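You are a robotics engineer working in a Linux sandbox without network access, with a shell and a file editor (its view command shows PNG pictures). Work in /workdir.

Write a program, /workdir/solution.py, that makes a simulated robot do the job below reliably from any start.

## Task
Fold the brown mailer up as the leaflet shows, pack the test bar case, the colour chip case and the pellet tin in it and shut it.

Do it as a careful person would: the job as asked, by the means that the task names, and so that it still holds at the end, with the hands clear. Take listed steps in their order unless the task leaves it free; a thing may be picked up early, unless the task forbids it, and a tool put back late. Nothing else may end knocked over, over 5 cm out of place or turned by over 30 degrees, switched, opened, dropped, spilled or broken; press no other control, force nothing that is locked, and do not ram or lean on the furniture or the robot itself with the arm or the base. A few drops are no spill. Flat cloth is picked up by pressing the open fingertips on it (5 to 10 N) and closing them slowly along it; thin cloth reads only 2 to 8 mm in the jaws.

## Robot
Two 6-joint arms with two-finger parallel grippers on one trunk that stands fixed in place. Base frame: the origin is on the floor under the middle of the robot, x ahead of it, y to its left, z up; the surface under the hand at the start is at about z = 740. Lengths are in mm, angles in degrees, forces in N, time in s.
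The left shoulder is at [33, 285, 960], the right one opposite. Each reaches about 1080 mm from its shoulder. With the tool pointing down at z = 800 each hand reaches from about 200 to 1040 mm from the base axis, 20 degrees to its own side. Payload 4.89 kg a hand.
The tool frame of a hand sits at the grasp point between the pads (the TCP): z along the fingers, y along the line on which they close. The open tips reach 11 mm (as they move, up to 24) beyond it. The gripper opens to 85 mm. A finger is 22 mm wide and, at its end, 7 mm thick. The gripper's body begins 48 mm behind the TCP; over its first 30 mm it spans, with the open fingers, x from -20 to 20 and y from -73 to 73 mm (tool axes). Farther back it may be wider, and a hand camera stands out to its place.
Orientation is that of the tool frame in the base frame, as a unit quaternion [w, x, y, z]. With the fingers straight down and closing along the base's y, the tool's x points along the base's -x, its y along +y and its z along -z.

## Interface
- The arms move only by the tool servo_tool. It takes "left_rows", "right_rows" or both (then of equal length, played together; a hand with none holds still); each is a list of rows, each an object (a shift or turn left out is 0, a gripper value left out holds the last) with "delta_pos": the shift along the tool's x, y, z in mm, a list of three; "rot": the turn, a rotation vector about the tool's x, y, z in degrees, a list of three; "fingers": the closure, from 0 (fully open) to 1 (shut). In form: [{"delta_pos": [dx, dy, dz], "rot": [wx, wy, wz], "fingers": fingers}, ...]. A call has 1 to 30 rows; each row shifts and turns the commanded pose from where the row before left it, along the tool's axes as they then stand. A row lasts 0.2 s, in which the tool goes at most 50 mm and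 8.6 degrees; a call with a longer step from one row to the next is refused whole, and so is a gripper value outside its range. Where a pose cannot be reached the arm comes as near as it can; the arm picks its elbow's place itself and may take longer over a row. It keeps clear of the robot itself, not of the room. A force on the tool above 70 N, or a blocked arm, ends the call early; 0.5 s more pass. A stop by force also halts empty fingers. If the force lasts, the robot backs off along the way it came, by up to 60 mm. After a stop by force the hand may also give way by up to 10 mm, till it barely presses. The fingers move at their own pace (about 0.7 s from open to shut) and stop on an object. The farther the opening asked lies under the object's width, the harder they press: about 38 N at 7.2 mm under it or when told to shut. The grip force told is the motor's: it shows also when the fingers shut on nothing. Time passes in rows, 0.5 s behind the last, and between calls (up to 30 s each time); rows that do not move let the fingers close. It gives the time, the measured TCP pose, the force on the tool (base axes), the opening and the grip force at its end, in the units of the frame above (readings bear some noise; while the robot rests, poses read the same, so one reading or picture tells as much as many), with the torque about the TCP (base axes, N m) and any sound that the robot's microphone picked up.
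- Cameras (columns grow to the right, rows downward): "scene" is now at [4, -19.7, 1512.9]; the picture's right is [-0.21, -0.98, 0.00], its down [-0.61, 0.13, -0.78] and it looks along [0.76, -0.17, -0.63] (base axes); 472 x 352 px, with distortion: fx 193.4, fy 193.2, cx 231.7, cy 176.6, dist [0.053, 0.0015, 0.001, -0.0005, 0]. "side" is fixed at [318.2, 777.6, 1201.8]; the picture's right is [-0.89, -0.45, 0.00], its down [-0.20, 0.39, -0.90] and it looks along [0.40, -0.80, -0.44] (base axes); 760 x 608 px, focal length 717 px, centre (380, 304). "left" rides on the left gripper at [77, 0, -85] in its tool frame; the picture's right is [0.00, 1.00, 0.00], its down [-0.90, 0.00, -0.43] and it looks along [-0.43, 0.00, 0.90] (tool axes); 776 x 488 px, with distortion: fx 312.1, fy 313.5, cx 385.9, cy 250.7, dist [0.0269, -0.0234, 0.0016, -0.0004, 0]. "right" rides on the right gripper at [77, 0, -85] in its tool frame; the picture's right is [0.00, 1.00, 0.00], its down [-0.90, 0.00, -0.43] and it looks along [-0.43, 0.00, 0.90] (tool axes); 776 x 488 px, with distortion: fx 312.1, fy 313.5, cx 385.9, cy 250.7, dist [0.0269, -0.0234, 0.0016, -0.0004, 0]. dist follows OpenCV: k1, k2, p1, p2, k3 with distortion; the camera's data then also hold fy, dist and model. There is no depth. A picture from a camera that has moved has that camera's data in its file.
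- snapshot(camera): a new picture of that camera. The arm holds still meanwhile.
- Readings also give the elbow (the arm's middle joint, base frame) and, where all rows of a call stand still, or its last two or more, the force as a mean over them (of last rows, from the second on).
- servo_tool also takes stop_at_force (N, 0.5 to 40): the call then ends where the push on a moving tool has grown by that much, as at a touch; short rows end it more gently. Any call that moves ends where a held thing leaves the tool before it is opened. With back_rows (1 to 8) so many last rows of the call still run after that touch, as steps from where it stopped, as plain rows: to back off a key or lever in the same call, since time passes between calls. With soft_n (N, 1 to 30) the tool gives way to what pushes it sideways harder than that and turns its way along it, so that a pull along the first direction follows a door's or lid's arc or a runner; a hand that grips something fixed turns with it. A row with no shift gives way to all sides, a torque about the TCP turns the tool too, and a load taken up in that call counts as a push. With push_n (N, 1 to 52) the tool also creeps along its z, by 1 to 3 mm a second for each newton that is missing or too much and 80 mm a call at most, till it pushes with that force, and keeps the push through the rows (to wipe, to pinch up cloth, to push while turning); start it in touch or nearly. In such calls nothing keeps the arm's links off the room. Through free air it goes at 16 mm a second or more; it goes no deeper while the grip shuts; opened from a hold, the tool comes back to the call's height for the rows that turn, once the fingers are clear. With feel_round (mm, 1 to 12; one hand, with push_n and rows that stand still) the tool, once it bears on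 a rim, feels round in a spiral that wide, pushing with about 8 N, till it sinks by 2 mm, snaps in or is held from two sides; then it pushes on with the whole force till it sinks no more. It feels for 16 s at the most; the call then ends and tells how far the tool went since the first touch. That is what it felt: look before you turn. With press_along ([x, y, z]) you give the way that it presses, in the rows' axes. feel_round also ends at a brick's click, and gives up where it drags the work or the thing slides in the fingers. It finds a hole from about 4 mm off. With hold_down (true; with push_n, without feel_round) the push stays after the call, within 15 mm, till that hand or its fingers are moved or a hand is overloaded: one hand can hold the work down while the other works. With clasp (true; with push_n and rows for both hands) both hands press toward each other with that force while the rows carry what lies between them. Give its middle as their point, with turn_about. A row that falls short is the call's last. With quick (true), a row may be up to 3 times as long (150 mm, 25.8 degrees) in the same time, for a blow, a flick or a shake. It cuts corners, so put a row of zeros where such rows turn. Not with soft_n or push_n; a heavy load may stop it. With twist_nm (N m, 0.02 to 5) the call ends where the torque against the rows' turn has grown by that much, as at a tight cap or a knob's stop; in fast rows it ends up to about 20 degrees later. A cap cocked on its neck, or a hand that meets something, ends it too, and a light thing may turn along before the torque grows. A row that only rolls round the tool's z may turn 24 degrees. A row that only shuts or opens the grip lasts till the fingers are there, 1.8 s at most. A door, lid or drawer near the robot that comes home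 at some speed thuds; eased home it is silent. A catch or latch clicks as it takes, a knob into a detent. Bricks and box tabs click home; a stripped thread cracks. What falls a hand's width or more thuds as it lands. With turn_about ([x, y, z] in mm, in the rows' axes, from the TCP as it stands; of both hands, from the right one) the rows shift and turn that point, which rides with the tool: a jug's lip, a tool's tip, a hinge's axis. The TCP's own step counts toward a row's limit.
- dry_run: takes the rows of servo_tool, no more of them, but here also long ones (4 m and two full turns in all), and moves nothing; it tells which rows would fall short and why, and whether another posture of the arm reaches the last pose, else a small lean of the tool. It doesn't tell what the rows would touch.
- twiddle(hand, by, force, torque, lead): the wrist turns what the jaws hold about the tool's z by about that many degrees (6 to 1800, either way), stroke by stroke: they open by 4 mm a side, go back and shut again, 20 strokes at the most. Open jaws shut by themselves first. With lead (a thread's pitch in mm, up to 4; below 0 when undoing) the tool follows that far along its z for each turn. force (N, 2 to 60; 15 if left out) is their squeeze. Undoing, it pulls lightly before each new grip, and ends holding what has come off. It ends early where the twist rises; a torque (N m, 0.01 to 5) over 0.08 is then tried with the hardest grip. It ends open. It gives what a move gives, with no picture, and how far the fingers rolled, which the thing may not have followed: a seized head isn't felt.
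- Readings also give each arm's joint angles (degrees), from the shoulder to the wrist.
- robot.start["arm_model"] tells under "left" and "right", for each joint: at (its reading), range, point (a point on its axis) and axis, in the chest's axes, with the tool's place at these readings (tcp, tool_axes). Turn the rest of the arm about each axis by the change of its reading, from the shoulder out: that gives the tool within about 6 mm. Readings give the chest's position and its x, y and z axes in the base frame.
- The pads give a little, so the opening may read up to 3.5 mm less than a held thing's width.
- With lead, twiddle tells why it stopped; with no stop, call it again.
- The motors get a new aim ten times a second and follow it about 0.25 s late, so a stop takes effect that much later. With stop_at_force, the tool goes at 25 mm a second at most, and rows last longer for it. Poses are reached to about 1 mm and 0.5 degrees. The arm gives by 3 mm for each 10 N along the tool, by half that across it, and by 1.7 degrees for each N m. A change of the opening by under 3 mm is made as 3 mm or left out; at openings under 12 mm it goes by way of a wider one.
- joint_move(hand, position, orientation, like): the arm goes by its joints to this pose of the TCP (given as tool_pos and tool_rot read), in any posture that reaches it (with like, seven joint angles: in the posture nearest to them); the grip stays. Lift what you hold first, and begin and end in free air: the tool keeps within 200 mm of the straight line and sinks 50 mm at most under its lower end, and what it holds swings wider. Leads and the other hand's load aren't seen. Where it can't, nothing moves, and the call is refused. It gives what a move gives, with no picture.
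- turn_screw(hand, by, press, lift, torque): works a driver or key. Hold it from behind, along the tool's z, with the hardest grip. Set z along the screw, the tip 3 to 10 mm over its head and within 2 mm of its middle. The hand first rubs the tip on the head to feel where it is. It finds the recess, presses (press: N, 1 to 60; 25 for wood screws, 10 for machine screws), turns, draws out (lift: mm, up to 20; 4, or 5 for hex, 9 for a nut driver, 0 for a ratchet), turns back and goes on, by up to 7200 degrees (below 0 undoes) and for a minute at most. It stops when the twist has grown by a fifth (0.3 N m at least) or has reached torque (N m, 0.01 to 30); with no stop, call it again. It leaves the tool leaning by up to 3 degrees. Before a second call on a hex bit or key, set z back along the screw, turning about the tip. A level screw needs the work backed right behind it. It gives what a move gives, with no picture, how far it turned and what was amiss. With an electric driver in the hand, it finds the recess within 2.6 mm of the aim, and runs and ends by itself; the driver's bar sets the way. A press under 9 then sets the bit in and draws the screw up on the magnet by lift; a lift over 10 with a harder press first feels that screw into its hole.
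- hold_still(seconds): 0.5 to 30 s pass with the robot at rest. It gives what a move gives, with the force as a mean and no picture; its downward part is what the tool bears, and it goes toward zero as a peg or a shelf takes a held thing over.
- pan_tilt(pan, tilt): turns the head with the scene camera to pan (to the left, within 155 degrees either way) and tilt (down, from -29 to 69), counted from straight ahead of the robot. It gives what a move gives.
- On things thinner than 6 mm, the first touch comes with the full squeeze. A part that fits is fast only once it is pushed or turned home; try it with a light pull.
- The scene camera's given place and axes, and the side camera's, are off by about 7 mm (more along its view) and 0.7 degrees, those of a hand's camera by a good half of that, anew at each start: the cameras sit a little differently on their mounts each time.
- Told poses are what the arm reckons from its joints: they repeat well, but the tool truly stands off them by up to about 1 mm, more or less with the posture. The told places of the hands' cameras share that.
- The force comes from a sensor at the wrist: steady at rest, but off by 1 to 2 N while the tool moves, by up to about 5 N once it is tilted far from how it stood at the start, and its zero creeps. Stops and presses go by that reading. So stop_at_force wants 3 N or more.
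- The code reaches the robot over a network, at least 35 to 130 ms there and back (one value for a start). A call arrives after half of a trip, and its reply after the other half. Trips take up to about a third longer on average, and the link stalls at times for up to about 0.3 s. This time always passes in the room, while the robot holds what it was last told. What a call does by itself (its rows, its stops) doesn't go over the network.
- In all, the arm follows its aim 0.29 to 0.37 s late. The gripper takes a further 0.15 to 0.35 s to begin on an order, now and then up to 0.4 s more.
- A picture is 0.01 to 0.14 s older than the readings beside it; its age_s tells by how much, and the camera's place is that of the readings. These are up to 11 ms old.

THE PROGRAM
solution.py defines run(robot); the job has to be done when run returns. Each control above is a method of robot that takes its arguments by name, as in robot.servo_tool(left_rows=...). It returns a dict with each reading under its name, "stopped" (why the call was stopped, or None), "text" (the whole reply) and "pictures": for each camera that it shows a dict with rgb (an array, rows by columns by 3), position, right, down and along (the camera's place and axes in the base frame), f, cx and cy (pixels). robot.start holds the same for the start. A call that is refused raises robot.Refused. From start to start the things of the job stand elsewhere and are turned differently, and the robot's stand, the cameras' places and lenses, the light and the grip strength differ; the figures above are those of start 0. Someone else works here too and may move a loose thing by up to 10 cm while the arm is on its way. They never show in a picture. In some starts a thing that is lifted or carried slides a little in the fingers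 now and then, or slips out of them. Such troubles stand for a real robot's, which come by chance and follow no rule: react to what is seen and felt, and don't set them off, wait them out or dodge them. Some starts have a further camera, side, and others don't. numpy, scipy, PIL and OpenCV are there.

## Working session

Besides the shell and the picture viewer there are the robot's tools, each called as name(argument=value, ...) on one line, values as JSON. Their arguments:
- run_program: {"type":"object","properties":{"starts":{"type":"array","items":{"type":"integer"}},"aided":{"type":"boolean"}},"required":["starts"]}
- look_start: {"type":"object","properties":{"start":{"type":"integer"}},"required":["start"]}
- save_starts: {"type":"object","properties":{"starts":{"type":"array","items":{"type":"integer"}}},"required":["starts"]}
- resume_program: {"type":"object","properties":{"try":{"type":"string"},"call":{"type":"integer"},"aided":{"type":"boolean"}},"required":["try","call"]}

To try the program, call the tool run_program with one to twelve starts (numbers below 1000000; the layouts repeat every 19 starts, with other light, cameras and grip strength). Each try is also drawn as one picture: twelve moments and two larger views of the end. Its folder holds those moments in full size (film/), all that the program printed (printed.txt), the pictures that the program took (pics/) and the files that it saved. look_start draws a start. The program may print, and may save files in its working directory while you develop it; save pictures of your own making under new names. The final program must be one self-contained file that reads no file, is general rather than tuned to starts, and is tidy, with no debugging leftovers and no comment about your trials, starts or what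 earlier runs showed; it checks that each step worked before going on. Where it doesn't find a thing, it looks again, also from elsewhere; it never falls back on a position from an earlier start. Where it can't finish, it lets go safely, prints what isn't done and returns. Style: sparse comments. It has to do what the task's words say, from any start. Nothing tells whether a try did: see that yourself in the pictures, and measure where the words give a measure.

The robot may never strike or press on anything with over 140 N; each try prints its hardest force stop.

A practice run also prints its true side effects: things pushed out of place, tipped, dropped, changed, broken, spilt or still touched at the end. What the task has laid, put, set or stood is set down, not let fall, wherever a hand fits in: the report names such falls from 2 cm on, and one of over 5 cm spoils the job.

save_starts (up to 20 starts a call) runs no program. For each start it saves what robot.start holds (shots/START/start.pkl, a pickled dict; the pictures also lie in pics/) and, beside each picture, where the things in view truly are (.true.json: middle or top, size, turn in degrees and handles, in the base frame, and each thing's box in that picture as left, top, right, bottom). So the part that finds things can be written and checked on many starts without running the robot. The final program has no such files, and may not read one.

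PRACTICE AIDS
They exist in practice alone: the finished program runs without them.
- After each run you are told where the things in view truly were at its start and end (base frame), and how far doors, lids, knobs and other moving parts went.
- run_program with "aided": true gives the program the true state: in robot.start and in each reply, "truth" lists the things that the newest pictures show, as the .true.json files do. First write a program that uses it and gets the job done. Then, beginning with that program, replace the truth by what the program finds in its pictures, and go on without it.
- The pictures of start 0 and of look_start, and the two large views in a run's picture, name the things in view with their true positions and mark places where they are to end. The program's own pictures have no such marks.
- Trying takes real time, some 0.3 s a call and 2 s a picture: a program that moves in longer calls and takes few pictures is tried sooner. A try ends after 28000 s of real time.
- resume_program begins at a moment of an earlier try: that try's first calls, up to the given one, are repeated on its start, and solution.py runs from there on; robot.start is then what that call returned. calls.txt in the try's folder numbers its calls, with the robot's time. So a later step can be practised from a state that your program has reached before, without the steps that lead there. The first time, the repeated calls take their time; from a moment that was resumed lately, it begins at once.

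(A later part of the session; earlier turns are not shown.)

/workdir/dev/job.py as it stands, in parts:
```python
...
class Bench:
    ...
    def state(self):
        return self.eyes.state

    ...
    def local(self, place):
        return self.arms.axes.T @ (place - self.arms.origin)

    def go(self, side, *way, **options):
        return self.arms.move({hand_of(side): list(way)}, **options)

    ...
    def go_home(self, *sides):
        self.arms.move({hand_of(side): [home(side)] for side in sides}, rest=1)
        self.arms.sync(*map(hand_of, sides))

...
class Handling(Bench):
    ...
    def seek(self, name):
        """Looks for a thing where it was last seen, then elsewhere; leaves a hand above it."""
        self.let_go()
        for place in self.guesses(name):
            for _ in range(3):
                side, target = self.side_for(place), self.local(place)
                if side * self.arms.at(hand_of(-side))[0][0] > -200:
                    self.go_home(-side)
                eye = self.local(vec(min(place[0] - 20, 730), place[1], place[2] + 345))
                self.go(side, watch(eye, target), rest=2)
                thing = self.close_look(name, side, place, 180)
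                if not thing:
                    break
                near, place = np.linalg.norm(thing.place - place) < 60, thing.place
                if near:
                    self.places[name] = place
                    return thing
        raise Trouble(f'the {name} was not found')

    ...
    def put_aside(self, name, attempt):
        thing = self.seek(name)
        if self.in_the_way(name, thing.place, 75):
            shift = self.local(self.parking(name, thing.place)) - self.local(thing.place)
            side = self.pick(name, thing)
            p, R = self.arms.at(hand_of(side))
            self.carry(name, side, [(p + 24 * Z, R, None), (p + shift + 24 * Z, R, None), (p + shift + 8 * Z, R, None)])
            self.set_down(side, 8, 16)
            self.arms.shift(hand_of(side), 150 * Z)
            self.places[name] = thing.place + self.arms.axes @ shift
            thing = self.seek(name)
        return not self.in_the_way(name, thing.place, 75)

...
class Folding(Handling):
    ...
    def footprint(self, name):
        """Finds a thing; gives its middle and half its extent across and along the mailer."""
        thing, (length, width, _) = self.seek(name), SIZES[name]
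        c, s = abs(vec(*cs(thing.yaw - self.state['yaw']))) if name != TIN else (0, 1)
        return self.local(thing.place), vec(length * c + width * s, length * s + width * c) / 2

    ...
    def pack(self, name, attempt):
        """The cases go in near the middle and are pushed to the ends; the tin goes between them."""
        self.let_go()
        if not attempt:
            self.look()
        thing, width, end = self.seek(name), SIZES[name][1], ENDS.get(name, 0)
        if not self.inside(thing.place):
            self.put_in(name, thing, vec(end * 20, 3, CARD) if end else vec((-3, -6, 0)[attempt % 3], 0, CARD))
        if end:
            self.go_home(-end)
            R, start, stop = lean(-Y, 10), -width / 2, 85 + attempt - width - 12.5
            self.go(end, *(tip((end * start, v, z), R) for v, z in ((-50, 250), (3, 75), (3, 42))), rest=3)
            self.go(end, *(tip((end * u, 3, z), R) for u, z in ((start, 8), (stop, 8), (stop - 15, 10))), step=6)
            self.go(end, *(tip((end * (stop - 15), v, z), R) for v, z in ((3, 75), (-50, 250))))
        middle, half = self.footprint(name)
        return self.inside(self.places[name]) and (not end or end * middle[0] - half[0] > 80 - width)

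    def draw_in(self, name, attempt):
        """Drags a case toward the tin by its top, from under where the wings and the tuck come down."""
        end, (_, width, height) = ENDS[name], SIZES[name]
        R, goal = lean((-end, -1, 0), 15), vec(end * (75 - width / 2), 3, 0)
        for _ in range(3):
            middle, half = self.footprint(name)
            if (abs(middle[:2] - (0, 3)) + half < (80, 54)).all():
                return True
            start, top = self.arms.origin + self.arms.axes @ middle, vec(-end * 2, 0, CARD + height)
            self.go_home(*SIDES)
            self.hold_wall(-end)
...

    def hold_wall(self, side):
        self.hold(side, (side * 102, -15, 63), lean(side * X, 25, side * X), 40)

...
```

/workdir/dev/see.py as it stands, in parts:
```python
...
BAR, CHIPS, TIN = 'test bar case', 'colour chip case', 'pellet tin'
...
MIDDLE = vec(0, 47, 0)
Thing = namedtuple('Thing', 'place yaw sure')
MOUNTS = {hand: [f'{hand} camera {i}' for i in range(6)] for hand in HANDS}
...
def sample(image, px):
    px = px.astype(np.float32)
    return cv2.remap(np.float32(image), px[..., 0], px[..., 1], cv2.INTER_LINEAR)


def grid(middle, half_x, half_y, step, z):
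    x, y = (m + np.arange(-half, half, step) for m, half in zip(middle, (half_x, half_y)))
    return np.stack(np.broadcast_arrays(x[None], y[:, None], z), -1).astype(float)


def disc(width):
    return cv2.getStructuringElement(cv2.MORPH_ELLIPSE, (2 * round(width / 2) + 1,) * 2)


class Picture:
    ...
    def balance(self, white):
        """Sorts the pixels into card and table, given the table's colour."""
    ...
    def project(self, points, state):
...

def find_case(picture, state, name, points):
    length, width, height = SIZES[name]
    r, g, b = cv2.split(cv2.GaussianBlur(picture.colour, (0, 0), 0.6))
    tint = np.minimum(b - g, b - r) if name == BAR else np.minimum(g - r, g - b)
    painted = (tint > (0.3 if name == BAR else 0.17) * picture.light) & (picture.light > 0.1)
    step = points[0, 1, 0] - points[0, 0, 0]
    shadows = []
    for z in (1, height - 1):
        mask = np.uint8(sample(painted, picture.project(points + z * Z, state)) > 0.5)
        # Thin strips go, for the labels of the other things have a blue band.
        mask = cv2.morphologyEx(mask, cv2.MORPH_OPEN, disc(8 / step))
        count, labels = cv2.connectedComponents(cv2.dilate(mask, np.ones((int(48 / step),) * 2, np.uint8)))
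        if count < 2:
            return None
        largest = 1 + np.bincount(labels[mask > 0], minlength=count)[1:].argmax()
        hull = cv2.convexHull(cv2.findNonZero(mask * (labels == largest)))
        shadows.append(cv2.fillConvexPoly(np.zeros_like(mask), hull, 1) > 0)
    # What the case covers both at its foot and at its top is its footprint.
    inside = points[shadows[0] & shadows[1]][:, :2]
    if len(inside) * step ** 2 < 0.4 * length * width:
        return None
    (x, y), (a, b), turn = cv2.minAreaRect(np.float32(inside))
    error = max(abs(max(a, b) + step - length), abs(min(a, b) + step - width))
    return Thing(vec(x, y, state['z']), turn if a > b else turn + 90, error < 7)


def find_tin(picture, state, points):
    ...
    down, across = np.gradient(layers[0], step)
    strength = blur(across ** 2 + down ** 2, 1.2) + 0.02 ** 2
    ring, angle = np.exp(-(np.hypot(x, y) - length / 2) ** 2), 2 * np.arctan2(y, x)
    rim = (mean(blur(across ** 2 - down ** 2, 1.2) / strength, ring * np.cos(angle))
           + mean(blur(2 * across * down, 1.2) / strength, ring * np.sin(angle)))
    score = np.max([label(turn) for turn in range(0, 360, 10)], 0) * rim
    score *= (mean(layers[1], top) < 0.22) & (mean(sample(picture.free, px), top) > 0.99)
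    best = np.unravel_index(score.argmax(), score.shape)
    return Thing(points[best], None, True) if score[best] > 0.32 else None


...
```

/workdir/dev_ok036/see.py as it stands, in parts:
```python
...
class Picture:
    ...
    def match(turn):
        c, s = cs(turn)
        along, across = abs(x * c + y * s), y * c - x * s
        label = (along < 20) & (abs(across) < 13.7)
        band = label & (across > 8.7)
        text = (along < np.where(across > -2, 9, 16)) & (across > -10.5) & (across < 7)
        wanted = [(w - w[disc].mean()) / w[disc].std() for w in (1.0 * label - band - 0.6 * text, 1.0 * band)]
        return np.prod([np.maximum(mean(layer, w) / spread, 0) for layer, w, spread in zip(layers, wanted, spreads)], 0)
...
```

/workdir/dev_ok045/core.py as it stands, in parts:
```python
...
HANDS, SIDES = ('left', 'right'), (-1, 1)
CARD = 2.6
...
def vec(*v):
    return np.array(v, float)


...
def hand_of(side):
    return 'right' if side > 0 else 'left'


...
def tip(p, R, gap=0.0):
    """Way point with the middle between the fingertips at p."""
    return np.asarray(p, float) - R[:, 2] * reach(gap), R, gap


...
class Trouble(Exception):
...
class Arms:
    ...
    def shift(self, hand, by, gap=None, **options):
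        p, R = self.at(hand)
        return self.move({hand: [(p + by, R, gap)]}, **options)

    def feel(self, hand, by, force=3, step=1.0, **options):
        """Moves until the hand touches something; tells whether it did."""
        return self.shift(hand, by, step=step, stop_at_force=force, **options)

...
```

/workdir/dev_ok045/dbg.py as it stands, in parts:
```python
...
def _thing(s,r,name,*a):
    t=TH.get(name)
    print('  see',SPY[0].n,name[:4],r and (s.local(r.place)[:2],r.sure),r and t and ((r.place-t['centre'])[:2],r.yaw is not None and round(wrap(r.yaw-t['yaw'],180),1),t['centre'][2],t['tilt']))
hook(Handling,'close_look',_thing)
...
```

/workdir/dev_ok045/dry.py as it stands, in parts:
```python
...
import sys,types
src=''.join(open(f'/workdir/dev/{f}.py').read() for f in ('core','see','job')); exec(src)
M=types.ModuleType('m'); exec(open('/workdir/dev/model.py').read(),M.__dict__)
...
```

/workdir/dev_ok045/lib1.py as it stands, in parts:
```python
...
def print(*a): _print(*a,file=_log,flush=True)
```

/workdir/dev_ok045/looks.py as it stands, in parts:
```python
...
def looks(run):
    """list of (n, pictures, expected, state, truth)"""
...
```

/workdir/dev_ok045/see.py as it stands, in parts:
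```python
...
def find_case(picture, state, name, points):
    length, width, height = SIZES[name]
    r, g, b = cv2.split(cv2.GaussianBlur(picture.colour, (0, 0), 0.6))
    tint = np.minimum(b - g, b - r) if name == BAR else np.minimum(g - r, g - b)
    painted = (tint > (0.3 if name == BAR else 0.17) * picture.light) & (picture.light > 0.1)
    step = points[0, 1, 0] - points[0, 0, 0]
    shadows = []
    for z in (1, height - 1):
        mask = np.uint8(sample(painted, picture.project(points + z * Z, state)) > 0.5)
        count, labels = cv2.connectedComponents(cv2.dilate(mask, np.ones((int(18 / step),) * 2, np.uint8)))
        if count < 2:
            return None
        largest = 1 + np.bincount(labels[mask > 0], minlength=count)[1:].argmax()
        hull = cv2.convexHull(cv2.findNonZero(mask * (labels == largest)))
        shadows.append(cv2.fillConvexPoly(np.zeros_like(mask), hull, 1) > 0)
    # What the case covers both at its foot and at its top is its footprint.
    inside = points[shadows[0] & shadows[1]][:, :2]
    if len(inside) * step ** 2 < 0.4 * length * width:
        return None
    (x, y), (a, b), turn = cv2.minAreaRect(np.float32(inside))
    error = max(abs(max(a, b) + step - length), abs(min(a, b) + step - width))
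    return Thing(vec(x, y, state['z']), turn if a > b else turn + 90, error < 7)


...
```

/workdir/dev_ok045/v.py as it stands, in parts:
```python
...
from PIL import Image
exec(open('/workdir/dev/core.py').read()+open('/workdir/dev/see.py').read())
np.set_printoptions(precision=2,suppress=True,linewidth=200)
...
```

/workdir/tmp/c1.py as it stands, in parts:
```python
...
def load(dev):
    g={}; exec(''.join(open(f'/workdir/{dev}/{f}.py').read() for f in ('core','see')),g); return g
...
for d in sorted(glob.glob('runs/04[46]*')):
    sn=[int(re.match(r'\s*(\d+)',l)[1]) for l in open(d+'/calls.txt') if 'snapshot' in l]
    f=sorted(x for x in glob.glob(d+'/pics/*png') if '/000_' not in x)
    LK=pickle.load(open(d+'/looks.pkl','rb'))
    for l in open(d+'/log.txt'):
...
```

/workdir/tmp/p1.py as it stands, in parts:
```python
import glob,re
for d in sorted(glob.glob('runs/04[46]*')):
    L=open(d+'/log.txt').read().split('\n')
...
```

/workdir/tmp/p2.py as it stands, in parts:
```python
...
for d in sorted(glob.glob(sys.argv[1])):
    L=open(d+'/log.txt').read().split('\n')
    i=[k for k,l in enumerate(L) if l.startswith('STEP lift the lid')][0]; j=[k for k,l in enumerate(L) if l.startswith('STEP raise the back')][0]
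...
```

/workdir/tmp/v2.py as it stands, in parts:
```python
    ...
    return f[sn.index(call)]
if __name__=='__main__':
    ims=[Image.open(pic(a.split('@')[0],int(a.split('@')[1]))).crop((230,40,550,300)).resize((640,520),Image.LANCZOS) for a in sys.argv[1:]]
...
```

```bash
cd /workdir && cat > tmp/c2.py <<'E'
import glob,re,json,pickle,sys,cv2
from PIL import Image
g={}; exec(''.join(open(f'/workdir/dev/{f}.py').read() for f in ('core','see')),g); globals().update({k:v for k,v in g.items() if not k.startswith('__')})
def get(run,n):
    d='runs/'+run
    sn=[int(re.match(r'\s*(\d+)',l)[1]) for l in open(d+'/calls.txt') if 'snapshot' in l]
    f=sorted(x for x in glob.glob(d+'/pics/*png') if '/000_' not in x)
    lk=[x for x in pickle.load(open(d+'/looks.pkl','rb')) if x[0]<n][-1]; fn=f[sn.index(n)]; cam=fn[:-4].split('_')[-1]
    data=json.load(open(fn[:-3]+'json')); data['rgb']=np.array(Image.open(fn).convert('RGB'))
    P=Picture(cam,data); P.balance(lk[5][cam]); return P,lk[3]
if __name__=='__main__':
  rows=[]
  for a,name in (('044_start31@305',BAR),('046_start56@418',BAR),('046_start50@329',CHIPS),('044_start20@357',CHIPS),('046_start43@370',CHIPS)):
    P,st=get(a.split('@')[0],int(a.split('@')[1]))
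    px=P.project(grid((st['x'],st['y']),70,110,.9,st['z']+19),st)
    r,g_,b=cv2.split(cv2.GaussianBlur(P.colour,(0,0),.6)); tint=np.minimum(b-g_,b-r) if name==BAR else np.minimum(g_-r,g_-b)
    t=sample(tint/P.light,px); L=sample(P.light,px)
    im=np.clip(sample(P.colour,px)*400,0,255); th=.3 if name==BAR else .17
    m=np.dstack([(t>th)*255,(t>th*.6)*255,(L>.1)*255])
    core=cv2.erode(np.uint8(t>th*.5),np.ones((5,5),np.uint8))>0
    print(a,np.percentile(t[core],(5,25,50,75)).round(2),np.percentile(L[core],(5,25,50,75)).round(2))
    rows.append(np.concatenate([im,m],0))
  Image.fromarray(np.uint8(np.concatenate(rows,1))).resize((1560,980)).save('tmp/c2.png')
E
OMP_NUM_THREADS=1 python3 tmp/c2.py
```

```text
044_start31@305 [0.28 0.31 0.39 0.44] [0.38 0.44 0.5  0.55]
046_start56@418 [0.28 0.32 0.39 0.45] [0.46 0.53 0.59 0.65]
046_start50@329 [0.13 0.17 0.25 0.28] [0.33 0.39 0.44 0.48]
044_start20@357 [0.14 0.18 0.28 0.32] [0.32 0.36 0.41 0.44]
046_start43@370 [0.14 0.17 0.25 0.3 ] [0.34 0.39 0.44 0.49]
```

View /workdir/tmp/c2.png

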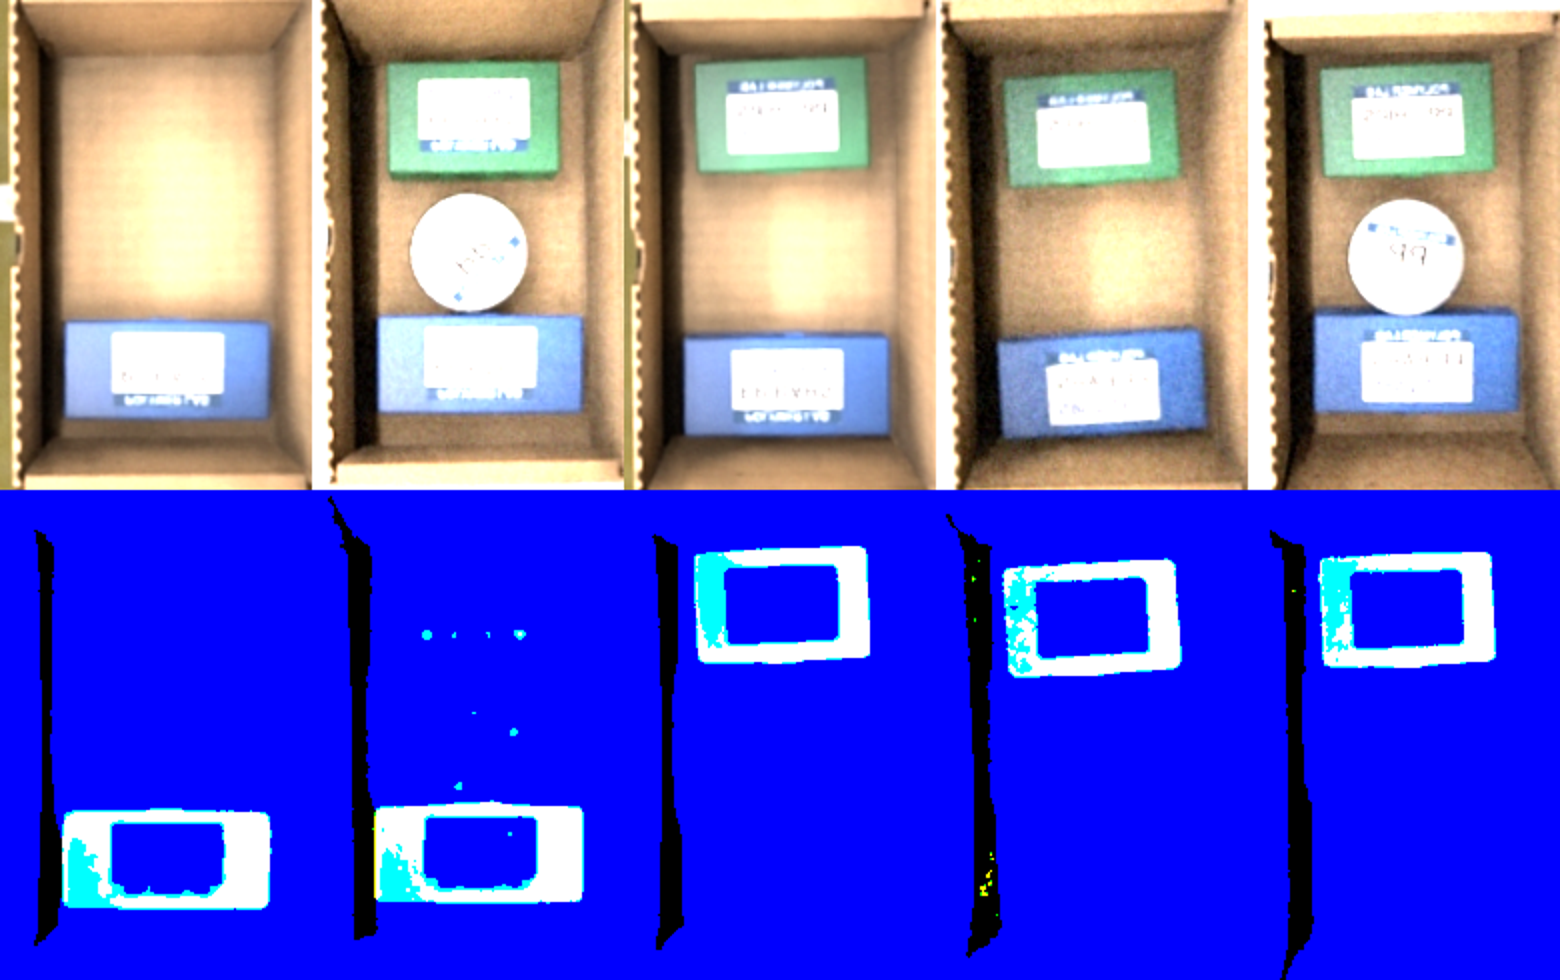

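```bash
cd /workdir && python3 - <<'E'
s=open('dev/see.py').read()
old=s[s.index("    r, g, b = cv2.split(cv2.GaussianBlur(picture.colour, (0, 0), 0.6))"):s.index("        hull = cv2.convexHull")]
new='''    r, g, b = cv2.split(cv2.GaussianBlur(picture.colour, (0, 0), 0.6))
    tint = np.minimum(b - g, b - r) / 0.3 if name == BAR else np.minimum(g - r, g - b) / 0.17
    tint *= (picture.light > 0.1) / picture.light
    step = points[0, 1, 0] - points[0, 0, 0]
    shadows = []
    for z in (1, height - 1):
        seen = sample(tint, picture.project(points + z * Z, state))
        # Thin strips go, for the labels of the other things have a blue band.
        mask = cv2.morphologyEx(np.uint8(seen > 0.65), cv2.MORPH_OPEN, disc(6 / step))
        count, labels = cv2.connectedComponents(cv2.dilate(mask, np.ones((int(18 / step),) * 2, np.uint8)))
        strong = np.bincount(labels[(mask > 0) & (seen > 1)], minlength=count)
        if strong.max() * step ** 2 < 300:
            return None
        largest = strong.argmax()
'''
s=s.replace(old,new)
open('dev/see.py','w').write(s)
E
cat > tmp/c1.py <<'E'
import glob,re,json,pickle,sys
from PIL import Image
def load(dev,rep=()):
    g={}; s=''.join(open(f'/workdir/{dev}/{f}.py').read() for f in ('core','see'))
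    for a,b in rep:
        assert a in s; s=s.replace(a,b)
    exec(s,g); return g
V=[load('dev_ok045'),load('dev'),load('dev',[('disc(6 / step)','disc(8 / step)'),('int(18 / step)','int(46 / step)')]),load('dev',[('disc(6 / step)','disc(8 / step)'),('int(18 / step)','int(46 / step)'),('seen > 0.65','seen > 0.55')])]; O=V[0]; np=O['np']
D=[]
for d in sorted(glob.glob('runs/04[46]*')):
    sn=[int(re.match(r'\s*(\d+)',l)[1]) for l in open(d+'/calls.txt') if 'snapshot' in l]
    f=sorted(x for x in glob.glob(d+'/pics/*png') if '/000_' not in x)
    LK=pickle.load(open(d+'/looks.pkl','rb'))
    for l in open(d+'/log.txt'):
        m=re.match(r'  see (\d+) (test|colo) \(array\(\[(.*?)\]\), np.(\w+)_\) \(array\(\[(.*?)\]\), ([-\d.]+)',l)
        if not m: continue
        n=int(m[1]); lk=[x for x in LK if x[0]<n]
        if not lk: continue
        st,wh=lk[-1][3],lk[-1][5]; fn=f[sn.index(n)]; cam=fn[:-4].split('_')[-1]
        data=json.load(open(fn[:-3]+'json')); data['rgb']=np.array(Image.open(fn).convert('RGB'))
        uv=eval(m[3]); place=np.array([st['x'],st['y'],st['z']])+O['rot'](O['Z'],st['yaw'])@[*uv,0]
        true=place[:2]-eval(m[5])
        name=O['BAR'] if m[2]=='test' else O['CHIPS']; r=[]
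        P=O['Picture'](cam,data); P.balance(wh[cam])
        r=[G['find_case'](P,st,name,G['grid'](place,150,150,.9,st['z'])) for G in V]
        ty=r[0].yaw-float(m[6])
        e=[(np.linalg.norm(x.place[:2]-true),abs(O['wrap'](x.yaw-ty,180)),x.sure) if x else (99,99,0) for x in r]; D.append(e)
        if max(x[0] for x in e)>3.6 or max(x[1] for x in e)>2.6: print(d,n,m[2],np.array(e,float).round(1).tolist())
print(len(D)); print(np.mean(D,0).round(2)); print(np.max(D,0).round(2))
E
OMP_NUM_THREADS=1 python3 tmp/c1.py
```

```text
runs/044_start20 333 test [[2.2, 1.0, 1.0], [2.1, 2.6, 1.0], [2.0, 1.3, 1.0], [2.1, 2.6, 1.0]]
runs/044_start28 319 colo [[2.2, 3.0, 1.0], [2.0, 3.0, 1.0], [2.0, 3.0, 1.0], [2.0, 3.0, 1.0]]
runs/044_start33 350 colo [[4.3, 0.5, 1.0], [4.4, 0.3, 1.0], [4.3, 0.3, 1.0], [4.4, 0.3, 1.0]]
runs/044_start35 311 colo [[3.7, 0.0, 1.0], [3.2, 0.0, 1.0], [3.2, 0.0, 1.0], [3.7, 0.0, 1.0]]
runs/046_start39 350 colo [[2.1, 3.0, 1.0], [2.6, 0.7, 1.0], [2.6, 0.7, 1.0], [2.2, 3.0, 1.0]]
runs/046_start39 391 test [[8.1, 0.0, 0.0], [0.5, 0.0, 1.0], [0.9, 0.0, 1.0], [0.9, 0.0, 1.0]]
runs/046_start39 394 colo [[1.7, 0.3, 1.0], [1.3, 2.6, 1.0], [1.3, 2.6, 1.0], [1.3, 2.9, 1.0]]
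runs/046_start39 408 colo [[1.1, 3.0, 1.0], [1.1, 3.0, 1.0], [1.1, 3.0, 1.0], [1.1, 0.0, 1.0]]
runs/046_start40 385 test [[1.3, 0.6, 1.0], [0.7, 2.6, 1.0], [0.8, 1.0, 1.0], [0.8, 1.0, 1.0]]
runs/046_start41 316 test [[7.0, 1.0, 0.0], [1.1, 2.9, 1.0], [0.8, 0.9, 1.0], [1.1, 2.9, 1.0]]
runs/046_start43 370 colo [[0.3, 2.0, 1.0], [0.5, 4.2, 1.0], [0.7, 4.2, 1.0], [0.5, 4.2, 1.0]]
runs/046_start43 384 colo [[1.6, 2.0, 1.0], [1.4, 4.6, 1.0], [1.4, 4.6, 1.0], [1.4, 4.6, 1.0]]
runs/046_start48 337 test [[8.3, 1.0, 0.0], [1.1, 1.0, 1.0], [1.4, 1.0, 1.0], [1.1, 1.0, 1.0]]
runs/046_start57 364 test [[1.1, 0.0, 1.0], [0.9, 2.0, 1.0], [0.6, 2.9, 1.0], [0.6, 2.9, 1.0]]
194
[[1.58 0.63 0.98]
 [1.44 0.75 1.  ]
 [1.42 0.71 1.  ]
 [1.43 0.73 1.  ]]
[[8.25 3.   1.  ]
 [4.37 4.6  1.  ]
 [4.32 4.6  1.  ]
 [4.44 4.6  1.  ]]
```

```bash
cd /workdir && python3 - <<'E'
s=open('dev/see.py').read()
s=s.replace('disc(6 / step)','disc(8 / step)').replace('int(18 / step)','int(46 / step)')
s=s.replace("Thing = namedtuple('Thing', 'place yaw sure')","Thing = namedtuple('Thing', 'place yaw')")
s=s.replace("""    error = max(abs(max(a, b) + step - length), abs(min(a, b) + step - width))
    return Thing(vec(x, y, state['z']), turn if a > b else turn + 90, error < 7)""","""    return Thing(vec(x, y, state['z']), turn if a > b else turn + 90)""")
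s=s.replace("Thing(points[best], None, True)","Thing(points[best], None)")
s=s.replace("""        largest = strong.argmax()
        hull = cv2.convexHull(cv2.findNonZero(mask * (labels == largest)))""","""        hull = cv2.convexHull(cv2.findNonZero(mask * (labels == strong.argmax())))""")
open('dev/see.py','w').write(s)
s=open('dev/dbg.py').read()
s=s.replace("r and (s.local(r.place)[:2],r.sure)","r and (s.local(r.place)[:2],np.True_)")
open('dev/dbg.py','w').write(s)
s=open('dev/job.py').read()
old=s[s.index("        for _ in range(3):\n            middle, half = self.footprint(name)"):s.index("    def hold_wall(self, side):")]
new='''        self.footprint(name)
        self.go_home(*SIDES)
        self.hold_wall(-end)
        start, top = self.local(self.places[name]), vec(-end * 2, 0, CARD + height)
        self.go(end, *(tip(start + top + d, R) for d in ((0, -50, 220), 70 * Z, 12 * Z)), step=25)
        if not self.arms.feel(hand_of(end), -20 * Z, 5, 2):
            raise Trouble(f'the {name} was not felt')
        self.arms.shift(hand_of(end), goal - start - Z, step=2, rest=2)
        self.go(end, *(tip(goal + top + d, R) for d in (12 * Z, 70 * Z, (0, -50, 220))), step=15)
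        middle, half = self.footprint(name)
        return (abs(middle[:2] - (0, 3)) + half < (81, 55)).all()

'''
s=s.replace(old,new).replace("        self.footprint(name)\n        self.go_home(*SIDES)","        self.seek(name)\n        self.go_home(*SIDES)")
open('dev/job.py','w').write(s)
E
sed -n '/def draw_in/,/def hold_wall/p' dev/job.py; ./B; cp -r dev dev_ok047
```

```text
    def draw_in(self, name, attempt):
        """Drags a case toward the tin by its top, from under where the wings and the tuck come down."""
        end, (_, width, height) = ENDS[name], SIZES[name]
        R, goal = lean((-end, -1, 0), 15), vec(end * (75 - width / 2), 3, 0)
        self.seek(name)
        self.go_home(*SIDES)
        self.hold_wall(-end)
        start, top = self.local(self.places[name]), vec(-end * 2, 0, CARD + height)
        self.go(end, *(tip(start + top + d, R) for d in ((0, -50, 220), 70 * Z, 12 * Z)), step=25)
        if not self.arms.feel(hand_of(end), -20 * Z, 5, 2):
            raise Trouble(f'the {name} was not felt')
        self.arms.shift(hand_of(end), goal - start - Z, step=2, rest=2)
        self.go(end, *(tip(goal + top + d, R) for d in (12 * Z, 70 * Z, (0, -50, 220))), step=15)
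        middle, half = self.footprint(name)
        return (abs(middle[:2] - (0, 3)) + half < (81, 55)).all()

    def hold_wall(self, side):
```

run_program(starts=[59,60,61,62,63,64,65,66,68,69,70,74], aided=true)

```text
start 59: the program ran to its end; ended at 1075 s after 443 calls; force stops 0; side effects: none; picture: runs/048_start59/film.png
truly, at the start (base frame, mm): brown mailer middle [564.0, -146.0, 741.0], turned 4.0 degrees; test bar case middle [517.0, 247.0, 749.0], turned -177.0 degrees; brown mailer inside top [564.0, -142.0, 743.0], turned 4.0 degrees; colour chip case middle [715.0, 259.0, 748.0], turned 34.0 degrees; pellet tin middle [632.0, -368.0, 749.0], turned 91.0 degrees; brown mailer front wall middle [570.0, -234.0, 741.0], turned to 0.0 degrees (shut 90.0, open 0.0); brown mailer left front ear middle [450.0, -241.0, 741.0], turned to -0.0 degrees (shut 90.0, open 0.0); brown mailer right front ear middle [690.0, -225.0, 741.0], turned to -0.0 degrees (shut 90.0, open 0.0); brown mailer tuck flap middle [547.0, 110.0, 741.0], turned to -0.0 degrees (shut 90.0, open 0.0); brown mailer left outer wall middle [435.0, -155.0, 741.0], turned to -0.0 degrees (shut 90.0, open 0.0); brown mailer right outer wall middle [694.0, -138.0, 741.0], turned to -0.0 degrees (shut 90.0, open 0.0); brown mailer right lid wing middle [663.0, 35.0, 741.0], turned to 0.0 degrees (shut 90.0, open 0.0); brown mailer left wall top middle [400.0, -157.0, 741.0], turned to -0.0 degrees (shut 90.0, open 0.0); brown mailer right wall top middle [729.0, -135.0, 741.0], turned to 0.0 degrees (shut 90.0, open 0.0); brown mailer lid middle [553.0, 28.0, 741.0], turned to -0.0 degrees (shut 90.0, open 0.0); brown mailer left inner wall middle [366.0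, -160.0, 741.0], turned to -0.0 degrees (shut 90.0, open 0.0)
truly, at the end (base frame, mm): brown mailer middle [550.0, -3.0, 741.0], turned -88.0 degrees; test bar case middle [551.0, 50.0, 752.0], turned -177.0 degrees; brown mailer inside top [554.0, -2.0, 743.0], turned -88.0 degrees; colour chip case middle [554.0, -52.0, 751.0], turned 2.0 degrees; pellet tin middle [549.0, 0.0, 752.0], turned 47.0 degrees; brown mailer right wall top middle [553.0, -98.0, 804.0], turned to 90.6 degrees (shut 90.0, open 0.0); brown mailer left wall top middle [546.0, 93.0, 804.0], turned to 93.0 degrees (shut 90.0, open 0.0); brown mailer right lid wing middle [554.0, -90.0, 779.0], turned to 89.4 degrees (shut 90.0, open 0.0); brown mailer right back ear middle [584.0, -96.0, 771.0], turned to 89.5 degrees (shut 90.0, open 0.0); brown mailer left lid wing middle [547.0, 84.0, 779.0], turned to 90.5 degrees (shut 90.0, open 0.0); brown mailer left back ear middle [577.0, 94.0, 771.0], turned to 89.5 degrees (shut 90.0, open 0.0); brown mailer right outer wall middle [553.0, -101.0, 773.0], turned to 89.6 degrees (shut 90.0, open 0.0); brown mailer left outer wall middle [546.0, 96.0, 773.0], turned to 89.6 degrees (shut 90.0, open 0.0); brown mailer right inner wall middle [553.0, -94.0, 773.0], turned to 88.7 degrees (shut 90.0, open 0.0); brown mailer left inner wall middle [546.0, 89.0, 773.0], turned to 86.4 degrees (shut 90.0, open 0.0); brown mailer right front ear middle [521.0, -99.0, 772.0], turned to 89.5 degrees (shut 90.0, open 0.0)
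truly, parts that move: brown mailer front wall turns from 90 (shut) to 0 (open) degrees: 0 at the start, 0 to 157.7 on the way, 89.2 at the end; brown mailer left front ear turns from 90 (shut) to 0 (open) degrees: -0 at the start, -67.5 to 152.5 on the way, 89.5 at the end; brown mailer right front ear turns from 90 (shut) to 0 (open) degrees: -0 at the start, -67.5 to 150.2 on the way, 89.5 at the end; brown mailer tuck flap turns from 90 (shut) to 0 (open) degrees: -0 at the start, -0.1 to 119 on the way, 88.4 at the end; brown mailer left outer wall turns from 90 (shut) to 0 (open) degrees: -0 at the start, -0 to 90.4 on the way, 89.6 at the end; brown mailer right outer wall turns from 90 (shut) to 0 (open) degrees: -0 at the start, -0 to 90.4 on the way, 89.6 at the end; brown mailer right lid wing turns from 90 (shut) to 0 (open) degrees: 0 at the start, -10 to 153.7 on the way, 89.4 at the end; brown mailer left wall top turns from 90 (shut) to 0 (open) degrees: -0 at the start, -1.5 to 98.1 on the way, 93 at the end

start 60: the program ran to its end; ended at 1059 s after 411 calls; force stops 0; side effects: none; picture: runs/048_start60/film.png
truly, at the start (base frame, mm): brown mailer middle [554.0, -22.0, 741.0], turned -89.0 degrees; test bar case middle [461.0, 320.0, 749.0], turned 12.0 degrees; brown mailer inside top [558.0, -22.0, 743.0], turned -89.0 degrees; colour chip case middle [763.0, 309.0, 748.0], turned -124.0 degrees; pellet tin middle [725.0, -374.0, 749.0], turned 35.0 degrees; brown mailer left inner wall middle [551.0, 177.0, 741.0], turned to 0.0 degrees (shut 90.0, open 0.0); brown mailer left wall top middle [552.0, 143.0, 741.0], turned to 0.0 degrees (shut 90.0, open 0.0); brown mailer right inner wall middle [557.0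, -221.0, 741.0], turned to 0.0 degrees (shut 90.0, open 0.0); brown mailer right wall top middle [557.0, -187.0, 741.0], turned to 0.0 degrees (shut 90.0, open 0.0); brown mailer left outer wall middle [552.0, 108.0, 741.0], turned to -0.0 degrees (shut 90.0, open 0.0); brown mailer right outer wall middle [556.0, -152.0, 741.0], turned to -0.0 degrees (shut 90.0, open 0.0); brown mailer right back ear middle [643.0, -140.0, 741.0], turned to 0.0 degrees (shut 90.0, open 0.0); brown mailer left back ear middle [639.0, 99.0, 741.0], turned to 0.0 degrees (shut 90.0, open 0.0); brown mailer left front ear middle [466.0, 97.0, 741.0], turned to -0.0 degrees (shut 90.0, open 0.0); brown mailer right front ear middle [470.0, -143.0, 741.0], turned to -0.0 degrees (shut 90.0, open 0.0); brown mailer right lid wing middle [731.0, -129.0, 741.0], turned to 0.0 degrees (shut 90.0, open 0.0)
truly, at the end (base frame, mm): brown mailer middle [554.0, -10.0, 741.0], turned -90.0 degrees; test bar case middle [558.0, 44.0, 752.0], turned 1.0 degrees; brown mailer inside top [558.0, -10.0, 743.0], turned -90.0 degrees; colour chip case middle [558.0, -59.0, 751.0], turned 179.0 degrees; pellet tin middle [553.0, -7.0, 752.0], turned -10.0 degrees; brown mailer right wall top middle [554.0, -105.0, 804.0], turned to 92.4 degrees (shut 90.0, open 0.0); brown mailer left wall top middle [554.0, 86.0, 804.0], turned to 92.8 degrees (shut 90.0, open 0.0); brown mailer right lid wing middle [555.0, -97.0, 779.0], turned to 89.0 degrees (shut 90.0, open 0.0); brown mailer right back ear middle [585.0, -105.0, 771.0], turned to 89.5 degrees (shut 90.0, open 0.0); brown mailer right outer wall middle [554.0, -108.0, 773.0], turned to 89.6 degrees (shut 90.0, open 0.0); brown mailer left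 lid wing middle [555.0, 78.0, 779.0], turned to 89.0 degrees (shut 90.0, open 0.0); brown mailer left back ear middle [585.0, 85.0, 771.0], turned to 89.5 degrees (shut 90.0, open 0.0); brown mailer right inner wall middle [554.0, -101.0, 773.0], turned to 87.0 degrees (shut 90.0, open 0.0); brown mailer left outer wall middle [554.0, 89.0, 773.0], turned to 89.6 degrees (shut 90.0, open 0.0); brown mailer left inner wall middle [554.0, 82.0, 773.0], turned to 86.6 degrees (shut 90.0, open 0.0); brown mailer right front ear middle [523.0, -105.0, 772.0], turned to 89.5 degrees (shut 90.0, open 0.0)
truly, parts that move: brown mailer left inner wall turns from 90 (shut) to 0 (open) degrees: 0 at the start, 0 to 109.8 on the way, 86.6 at the end; brown mailer left wall top turns from 90 (shut) to 0 (open) degrees: 0 at the start, -1.4 to 98.1 on the way, 92.8 at the end; brown mailer right inner wall turns from 90 (shut) to 0 (open) degrees: 0 at the start, 0 to 111.1 on the way, 87 at the end; brown mailer right wall top turns from 90 (shut) to 0 (open) degrees: 0 at the start, -0.2 to 96.6 on the way, 92.4 at the end; brown mailer left outer wall turns from 90 (shut) to 0 (open) degrees: -0 at the start, -0 to 90.4 on the way, 89.6 at the end; brown mailer right outer wall turns from 90 (shut) to 0 (open) degrees: -0 at the start, -0 to 90.4 on the way, 89.6 at the end; brown mailer right back ear turns from 90 (shut) to 0 (open) degrees: 0 at the start, -50.9 to 146 on the way, 89.5 at the end; brown mailer left back ear turns from 90 (shut) to 0 (open) degrees: 0 at the start, -50.9 to 150.5 on the way, 89.5 at the end

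start 61: the program ran to its end; ended at 1053 s after 419 calls; force stops 0; side effects: none; picture: runs/048_start61/film.png
truly, at the start (base frame, mm): brown mailer middle [731.0, 6.0, 741.0], turned -97.0 degrees; test bar case middle [694.0, 476.0, 749.0], turned -69.0 degrees; brown mailer inside top [735.0, 6.0, 743.0], turned -97.0 degrees; colour chip case middle [861.0, 442.0, 748.0], turned 20.0 degrees; pellet tin middle [645.0, -272.0, 749.0], turned 32.0 degrees; brown mailer right front ear middle [631.0, -103.0, 741.0], turned to -0.0 degrees (shut 90.0, open 0.0); brown mailer right wall top middle [711.0, -157.0, 741.0], turned to 0.0 degrees (shut 90.0, open 0.0); brown mailer right outer wall middle [716.0, -123.0, 741.0], turned to -0.0 degrees (shut 90.0, open 0.0); brown mailer right inner wall middle [707.0, -192.0, 741.0], turned to 0.0 degrees (shut 90.0, open 0.0); brown mailer front wall middle [644.0, 17.0, 741.0], turned to 0.0 degrees (shut 90.0, open 0.0); brown mailer right back ear middle [803.0, -123.0, 741.0], turned to 0.0 degrees (shut 90.0, open 0.0); brown mailer back wall middle [819.0, -4.0, 741.0], turned to -0.0 degrees (shut 90.0, open 0.0); brown mailer left inner wall middle [755.0, 204.0, 741.0], turned to 0.0 degrees (shut 90.0, open 0.0); brown mailer left front ear middle [660.0, 136.0, 741.0], turned to -0.0 degrees (shut 90.0, open 0.0); brown mailer right lid wing middle [892.0, -124.0, 741.0], turned to 0.0 degrees (shut 90.0, open 0.0); brown mailer left wall top middle [751.0, 170.0, 741.0], turned to 0.0 degrees (shut 90.0, open 0.0)
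truly, at the end (base frame, mm): brown mailer middle [637.0, 0.0, 741.0], turned -90.0 degrees; test bar case middle [640.0, 51.0, 752.0], turned 1.0 degrees; brown mailer inside top [641.0, 0.0, 743.0], turned -90.0 degrees; colour chip case middle [639.0, -49.0, 751.0], turned -1.0 degrees; pellet tin middle [635.0, 2.0, 752.0], turned -12.0 degrees; brown mailer right wall top middle [636.0, -96.0, 804.0], turned to 91.9 degrees (shut 90.0, open 0.0); brown mailer left wall top middle [637.0, 95.0, 804.0], turned to 92.4 degrees (shut 90.0, open 0.0); brown mailer right lid wing middle [637.0, -88.0, 779.0], turned to 89.0 degrees (shut 90.0, open 0.0); brown mailer right back ear middle [667.0, -96.0, 771.0], turned to 89.5 degrees (shut 90.0, open 0.0); brown mailer left lid wing middle [638.0, 87.0, 779.0], turned to 89.8 degrees (shut 90.0, open 0.0); brown mailer left back ear middle [668.0, 95.0, 771.0], turned to 89.5 degrees (shut 90.0, open 0.0); brown mailer right outer wall middle [636.0, -99.0, 773.0], turned to 89.6 degrees (shut 90.0, open 0.0); brown mailer left outer wall middle [637.0, 98.0, 773.0], turned to 89.6 degrees (shut 90.0, open 0.0); brown mailer right inner wall middle [636.0, -92.0, 773.0], turned to 87.4 degrees (shut 90.0, open 0.0); brown mailer left inner wall middle [637.0, 91.0, 773.0], turned to 86.9 degrees (shut 90.0, open 0.0); brown mailer right front ear middle [605.0, -95.0, 772.0], turned to 89.5 degrees (shut 90.0, open 0.0)
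truly, parts that move: brown mailer right front ear turns from 90 (shut) to 0 (open) degrees: -0 at the start, -65.6 to 148.5 on the way, 89.5 at the end; brown mailer right wall top turns from 90 (shut) to 0 (open) degrees: 0 at the start, -0.2 to 96.4 on the way, 91.9 at the end; brown mailer right outer wall turns from 90 (shut) to 0 (open) degrees: -0 at the start, -0 to 90.4 on the way, 89.6 at the end; brown mailer right inner wall turns from 90 (shut) to 0 (open) degrees: 0 at the start, 0 to 110.4 on the way, 87.4 at the end; brown mailer front wall turns from 90 (shut) to 0 (open) degrees: 0 at the start, 0 to 157.1 on the way, 89.2 at the end; brown mailer right back ear turns from 90 (shut) to 0 (open) degrees: 0 at the start, -45.5 to 149.7 on the way, 89.5 at the end; brown mailer back wall turns from 90 (shut) to 0 (open) degrees: -0 at the start, -0 to 152.5 on the way, 91.2 at the end; brown mailer left inner wall turns from 90 (shut) to 0 (open) degrees: 0 at the start, 0 to 110.7 on the way, 86.9 at the end

start 62: the program ran to its end; ended at 1032 s after 429 calls; force stops 0; side effects: none; picture: runs/048_start62/film.png
truly, at the start (base frame, mm): brown mailer middle [726.0, -27.0, 741.0], turned -84.0 degrees; test bar case middle [685.0, 302.0, 749.0], turned 114.0 degrees; brown mailer inside top [730.0, -27.0, 743.0], turned -84.0 degrees; colour chip case middle [817.0, 254.0, 748.0], turned 138.0 degrees; pellet tin middle [895.0, -385.0, 749.0], turned -126.0 degrees; brown mailer right front ear middle [653.0, -155.0, 741.0], turned to -0.0 degrees (shut 90.0, open 0.0); brown mailer right wall top middle [744.0, -191.0, 741.0], turned to 0.0 degrees (shut 90.0, open 0.0); brown mailer right inner wall middle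 [747.0, -225.0, 741.0], turned to 0.0 degrees (shut 90.0, open 0.0); brown mailer right outer wall middle [740.0, -156.0, 741.0], turned to -0.0 degrees (shut 90.0, open 0.0); brown mailer front wall middle [639.0, -36.0, 741.0], turned to 0.0 degrees (shut 90.0, open 0.0); brown mailer right back ear middle [825.0, -137.0, 741.0], turned to 0.0 degrees (shut 90.0, open 0.0); brown mailer back wall middle [814.0, -18.0, 741.0], turned to -0.0 degrees (shut 90.0, open 0.0); brown mailer right lid wing middle [912.0, -118.0, 741.0], turned to 0.0 degrees (shut 90.0, open 0.0); brown mailer left front ear middle [628.0, 83.0, 741.0], turned to -0.0 degrees (shut 90.0, open 0.0); brown mailer left inner wall middle [706.0, 171.0, 741.0], turned to 0.0 degrees (shut 90.0, open 0.0); brown mailer left wall top middle [709.0, 137.0, 741.0], turned to 0.0 degrees (shut 90.0, open 0.0)
truly, at the end (base frame, mm): brown mailer middle [633.0, -3.0, 741.0], turned -90.0 degrees; test bar case middle [636.0, 50.0, 752.0], turned -179.0 degrees; brown mailer inside top [637.0, -3.0, 743.0], turned -90.0 degrees; colour chip case middle [636.0, -53.0, 751.0], turned 179.0 degrees; pellet tin middle [633.0, 0.0, 752.0], turned -170.0 degrees; brown mailer right wall top middle [634.0, -98.0, 804.0], turned to 91.5 degrees (shut 90.0, open 0.0); brown mailer left wall top middle [633.0, 92.0, 804.0], turned to 92.3 degrees (shut 90.0, open 0.0); brown mailer right lid wing middle [635.0, -90.0, 779.0], turned to 89.0 degrees (shut 90.0, open 0.0); brown mailer right back ear middle [665.0, -98.0, 771.0], turned to 89.5 degrees (shut 90.0, open 0.0); brown mailer right outer wall middle [634.0, -101.0, 773.0], turned to 89.6 degrees (shut 90.0, open 0.0); brown mailer left lid wing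 middle [633.0, 85.0, 779.0], turned to 89.0 degrees (shut 90.0, open 0.0); brown mailer right inner wall middle [634.0, -94.0, 773.0], turned to 87.9 degrees (shut 90.0, open 0.0); brown mailer left back ear middle [663.0, 93.0, 771.0], turned to 89.5 degrees (shut 90.0, open 0.0); brown mailer left outer wall middle [633.0, 96.0, 773.0], turned to 89.6 degrees (shut 90.0, open 0.0); brown mailer left inner wall middle [633.0, 89.0, 773.0], turned to 87.0 degrees (shut 90.0, open 0.0); brown mailer right front ear middle [602.0, -98.0, 772.0], turned to 89.5 degrees (shut 90.0, open 0.0)
truly, parts that move: brown mailer right front ear turns from 90 (shut) to 0 (open) degrees: -0 at the start, -65.9 to 151.3 on the way, 89.5 at the end; brown mailer right wall top turns from 90 (shut) to 0 (open) degrees: 0 at the start, -0.2 to 96.1 on the way, 91.5 at the end; brown mailer right inner wall turns from 90 (shut) to 0 (open) degrees: 0 at the start, 0 to 110.8 on the way, 87.9 at the end; brown mailer right outer wall turns from 90 (shut) to 0 (open) degrees: -0 at the start, -0 to 90.4 on the way, 89.6 at the end; brown mailer front wall turns from 90 (shut) to 0 (open) degrees: 0 at the start, 0 to 157.2 on the way, 89.2 at the end; brown mailer right back ear turns from 90 (shut) to 0 (open) degrees: 0 at the start, -49.8 to 149.4 on the way, 89.5 at the end; brown mailer back wall turns from 90 (shut) to 0 (open) degrees: -0 at the start, -0 to 153.6 on the way, 91.2 at the end; brown mailer right lid wing turns from 90 (shut) to 0 (open) degrees: 0 at the start, -10.7 to 150.7 on the way, 89 at the end

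start 63: the program ran to its end; ended at 1130 s after 455 calls; force stops 0; side effects: none; picture: runs/048_start63/film.png
truly, at the start (base frame, mm): brown mailer middle [704.0, 81.0, 741.0], turned -105.0 degrees; test bar case middle [737.0, 376.0, 749.0], turned 59.0 degrees; brown mailer inside top [708.0, 80.0, 743.0], turned -105.0 degrees; colour chip case middle [880.0, 384.0, 748.0], turned 151.0 degrees; pellet tin middle [916.0, -157.0, 749.0], turned 161.0 degrees; brown mailer right inner wall middle [651.0, -111.0, 741.0], turned to 0.0 degrees (shut 90.0, open 0.0); brown mailer right wall top middle [660.0, -78.0, 741.0], turned to 0.0 degrees (shut 90.0, open 0.0); brown mailer right outer wall middle [670.0, -44.0, 741.0], turned to -0.0 degrees (shut 90.0, open 0.0); brown mailer right front ear middle [589.0, -12.0, 741.0], turned to -0.0 degrees (shut 90.0, open 0.0); brown mailer left front ear middle [652.0, 220.0, 741.0], turned to -0.0 degrees (shut 90.0, open 0.0); brown mailer right back ear middle [756.0, -58.0, 741.0], turned to 0.0 degrees (shut 90.0, open 0.0); brown mailer left inner wall middle [756.0, 273.0, 741.0], turned to 0.0 degrees (shut 90.0, open 0.0); brown mailer left wall top middle [747.0, 240.0, 741.0], turned to 0.0 degrees (shut 90.0, open 0.0); brown mailer left outer wall middle [738.0, 206.0, 741.0], turned to -0.0 degrees (shut 90.0, open 0.0); brown mailer right lid wing middle [843.0, -72.0, 741.0], turned to 0.0 degrees (shut 90.0, open 0.0); brown mailer front wall middle [619.0, 104.0, 741.0], turned to 0.0 degrees (shut 90.0, open 0.0)
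truly, at the end (base frame, mm): brown mailer middle [639.0, -1.0, 741.0], turned -91.0 degrees; test bar case middle [643.0, 52.0, 752.0], turned 0.0 degrees; brown mailer inside top [643.0, -1.0, 743.0], turned -91.0 degrees; colour chip case middle [641.0, -51.0, 751.0], turned 178.0 degrees; pellet tin middle [639.0, 3.0, 752.0], turned 117.0 degrees; brown mailer right wall top middle [638.0, -96.0, 804.0], turned to 91.4 degrees (shut 90.0, open 0.0); brown mailer left wall top middle [641.0, 94.0, 804.0], turned to 91.2 degrees (shut 90.0, open 0.0); brown mailer right lid wing middle [639.0, -88.0, 779.0], turned to 89.0 degrees (shut 90.0, open 0.0); brown mailer right back ear middle [669.0, -96.0, 771.0], turned to 89.5 degrees (shut 90.0, open 0.0); brown mailer left lid wing middle [642.0, 87.0, 779.0], turned to 89.0 degrees (shut 90.0, open 0.0); brown mailer left back ear middle [672.0, 94.0, 771.0], turned to 89.5 degrees (shut 90.0, open 0.0); brown mailer right outer wall middle [638.0, -99.0, 773.0], turned to 89.6 degrees (shut 90.0, open 0.0); brown mailer left outer wall middle [641.0, 98.0, 773.0], turned to 89.6 degrees (shut 90.0, open 0.0); brown mailer right inner wall middle [638.0, -92.0, 773.0], turned to 88.0 degrees (shut 90.0, open 0.0); brown mailer left inner wall middle [641.0, 91.0, 773.0], turned to 88.2 degrees (shut 90.0, open 0.0); brown mailer right front ear middle [606.0, -95.0, 772.0], turned to 89.5 degrees (shut 90.0, open 0.0)
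truly, parts that move: brown mailer right inner wall turns from 90 (shut) to 0 (open) degrees: 0 at the start, 0 to 110 on the way, 88 at the end; brown mailer right wall top turns from 90 (shut) to 0 (open) degrees: 0 at the start, -0.2 to 93.6 on the way, 91.4 at the end; brown mailer right outer wall turns from 90 (shut) to 0 (open) degrees: -0 at the start, -0 to 90.4 on the way, 89.6 at the end; brown mailer right front ear turns from 90 (shut) to 0 (open) degrees: -0 at the start, -64.3 to 149.4 on the way, 89.5 at the end; brown mailer left front ear turns from 90 (shut) to 0 (open) degrees: -0 at the start, -64.3 to 148.1 on the way, 89.5 at the end; brown mailer right back ear turns from 90 (shut) to 0 (open) degrees: 0 at the start, -43.6 to 149.3 on the way, 89.5 at the end; brown mailer left inner wall turns from 90 (shut) to 0 (open) degrees: 0 at the start, 0 to 109.9 on the way, 88.2 at the end; brown mailer left wall top turns from 90 (shut) to 0 (open) degrees: 0 at the start, -1.5 to 98.1 on the way, 91.2 at the end

start 64: the program ran to its end; ended at 1116 s after 438 calls; force stops 0; side effects: none; picture: runs/048_start64/film.png
truly, at the start (base frame, mm): brown mailer middle [598.0, 109.0, 741.0], turned -101.0 degrees; test bar case middle [501.0, 490.0, 749.0], turned -125.0 degrees; brown mailer inside top [601.0, 108.0, 743.0], turned -101.0 degrees; colour chip case middle [783.0, 301.0, 748.0], turned 97.0 degrees; pellet tin middle [708.0, -163.0, 749.0], turned 6.0 degrees; brown mailer right outer wall middle [572.0, -19.0, 741.0], turned to -0.0 degrees (shut 90.0, open 0.0); brown mailer right wall top middle [565.0, -53.0, 741.0], turned to 0.0 degrees (shut 90.0, open 0.0); brown mailer right inner wall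 middle [558.0, -87.0, 741.0], turned to 0.0 degrees (shut 90.0, open 0.0); brown mailer left inner wall middle [637.0, 304.0, 741.0], turned to 0.0 degrees (shut 90.0, open 0.0); brown mailer right front ear middle [489.0, 8.0, 741.0], turned to -0.0 degrees (shut 90.0, open 0.0); brown mailer right back ear middle [659.0, -26.0, 741.0], turned to 0.0 degrees (shut 90.0, open 0.0); brown mailer left wall top middle [630.0, 270.0, 741.0], turned to 0.0 degrees (shut 90.0, open 0.0); brown mailer left front ear middle [536.0, 243.0, 741.0], turned to -0.0 degrees (shut 90.0, open 0.0); brown mailer left outer wall middle [623.0, 236.0, 741.0], turned to -0.0 degrees (shut 90.0, open 0.0); brown mailer front wall middle [511.0, 126.0, 741.0], turned to 0.0 degrees (shut 90.0, open 0.0); brown mailer back wall middle [684.0, 91.0, 741.0], turned to -0.0 degrees (shut 90.0, open 0.0)
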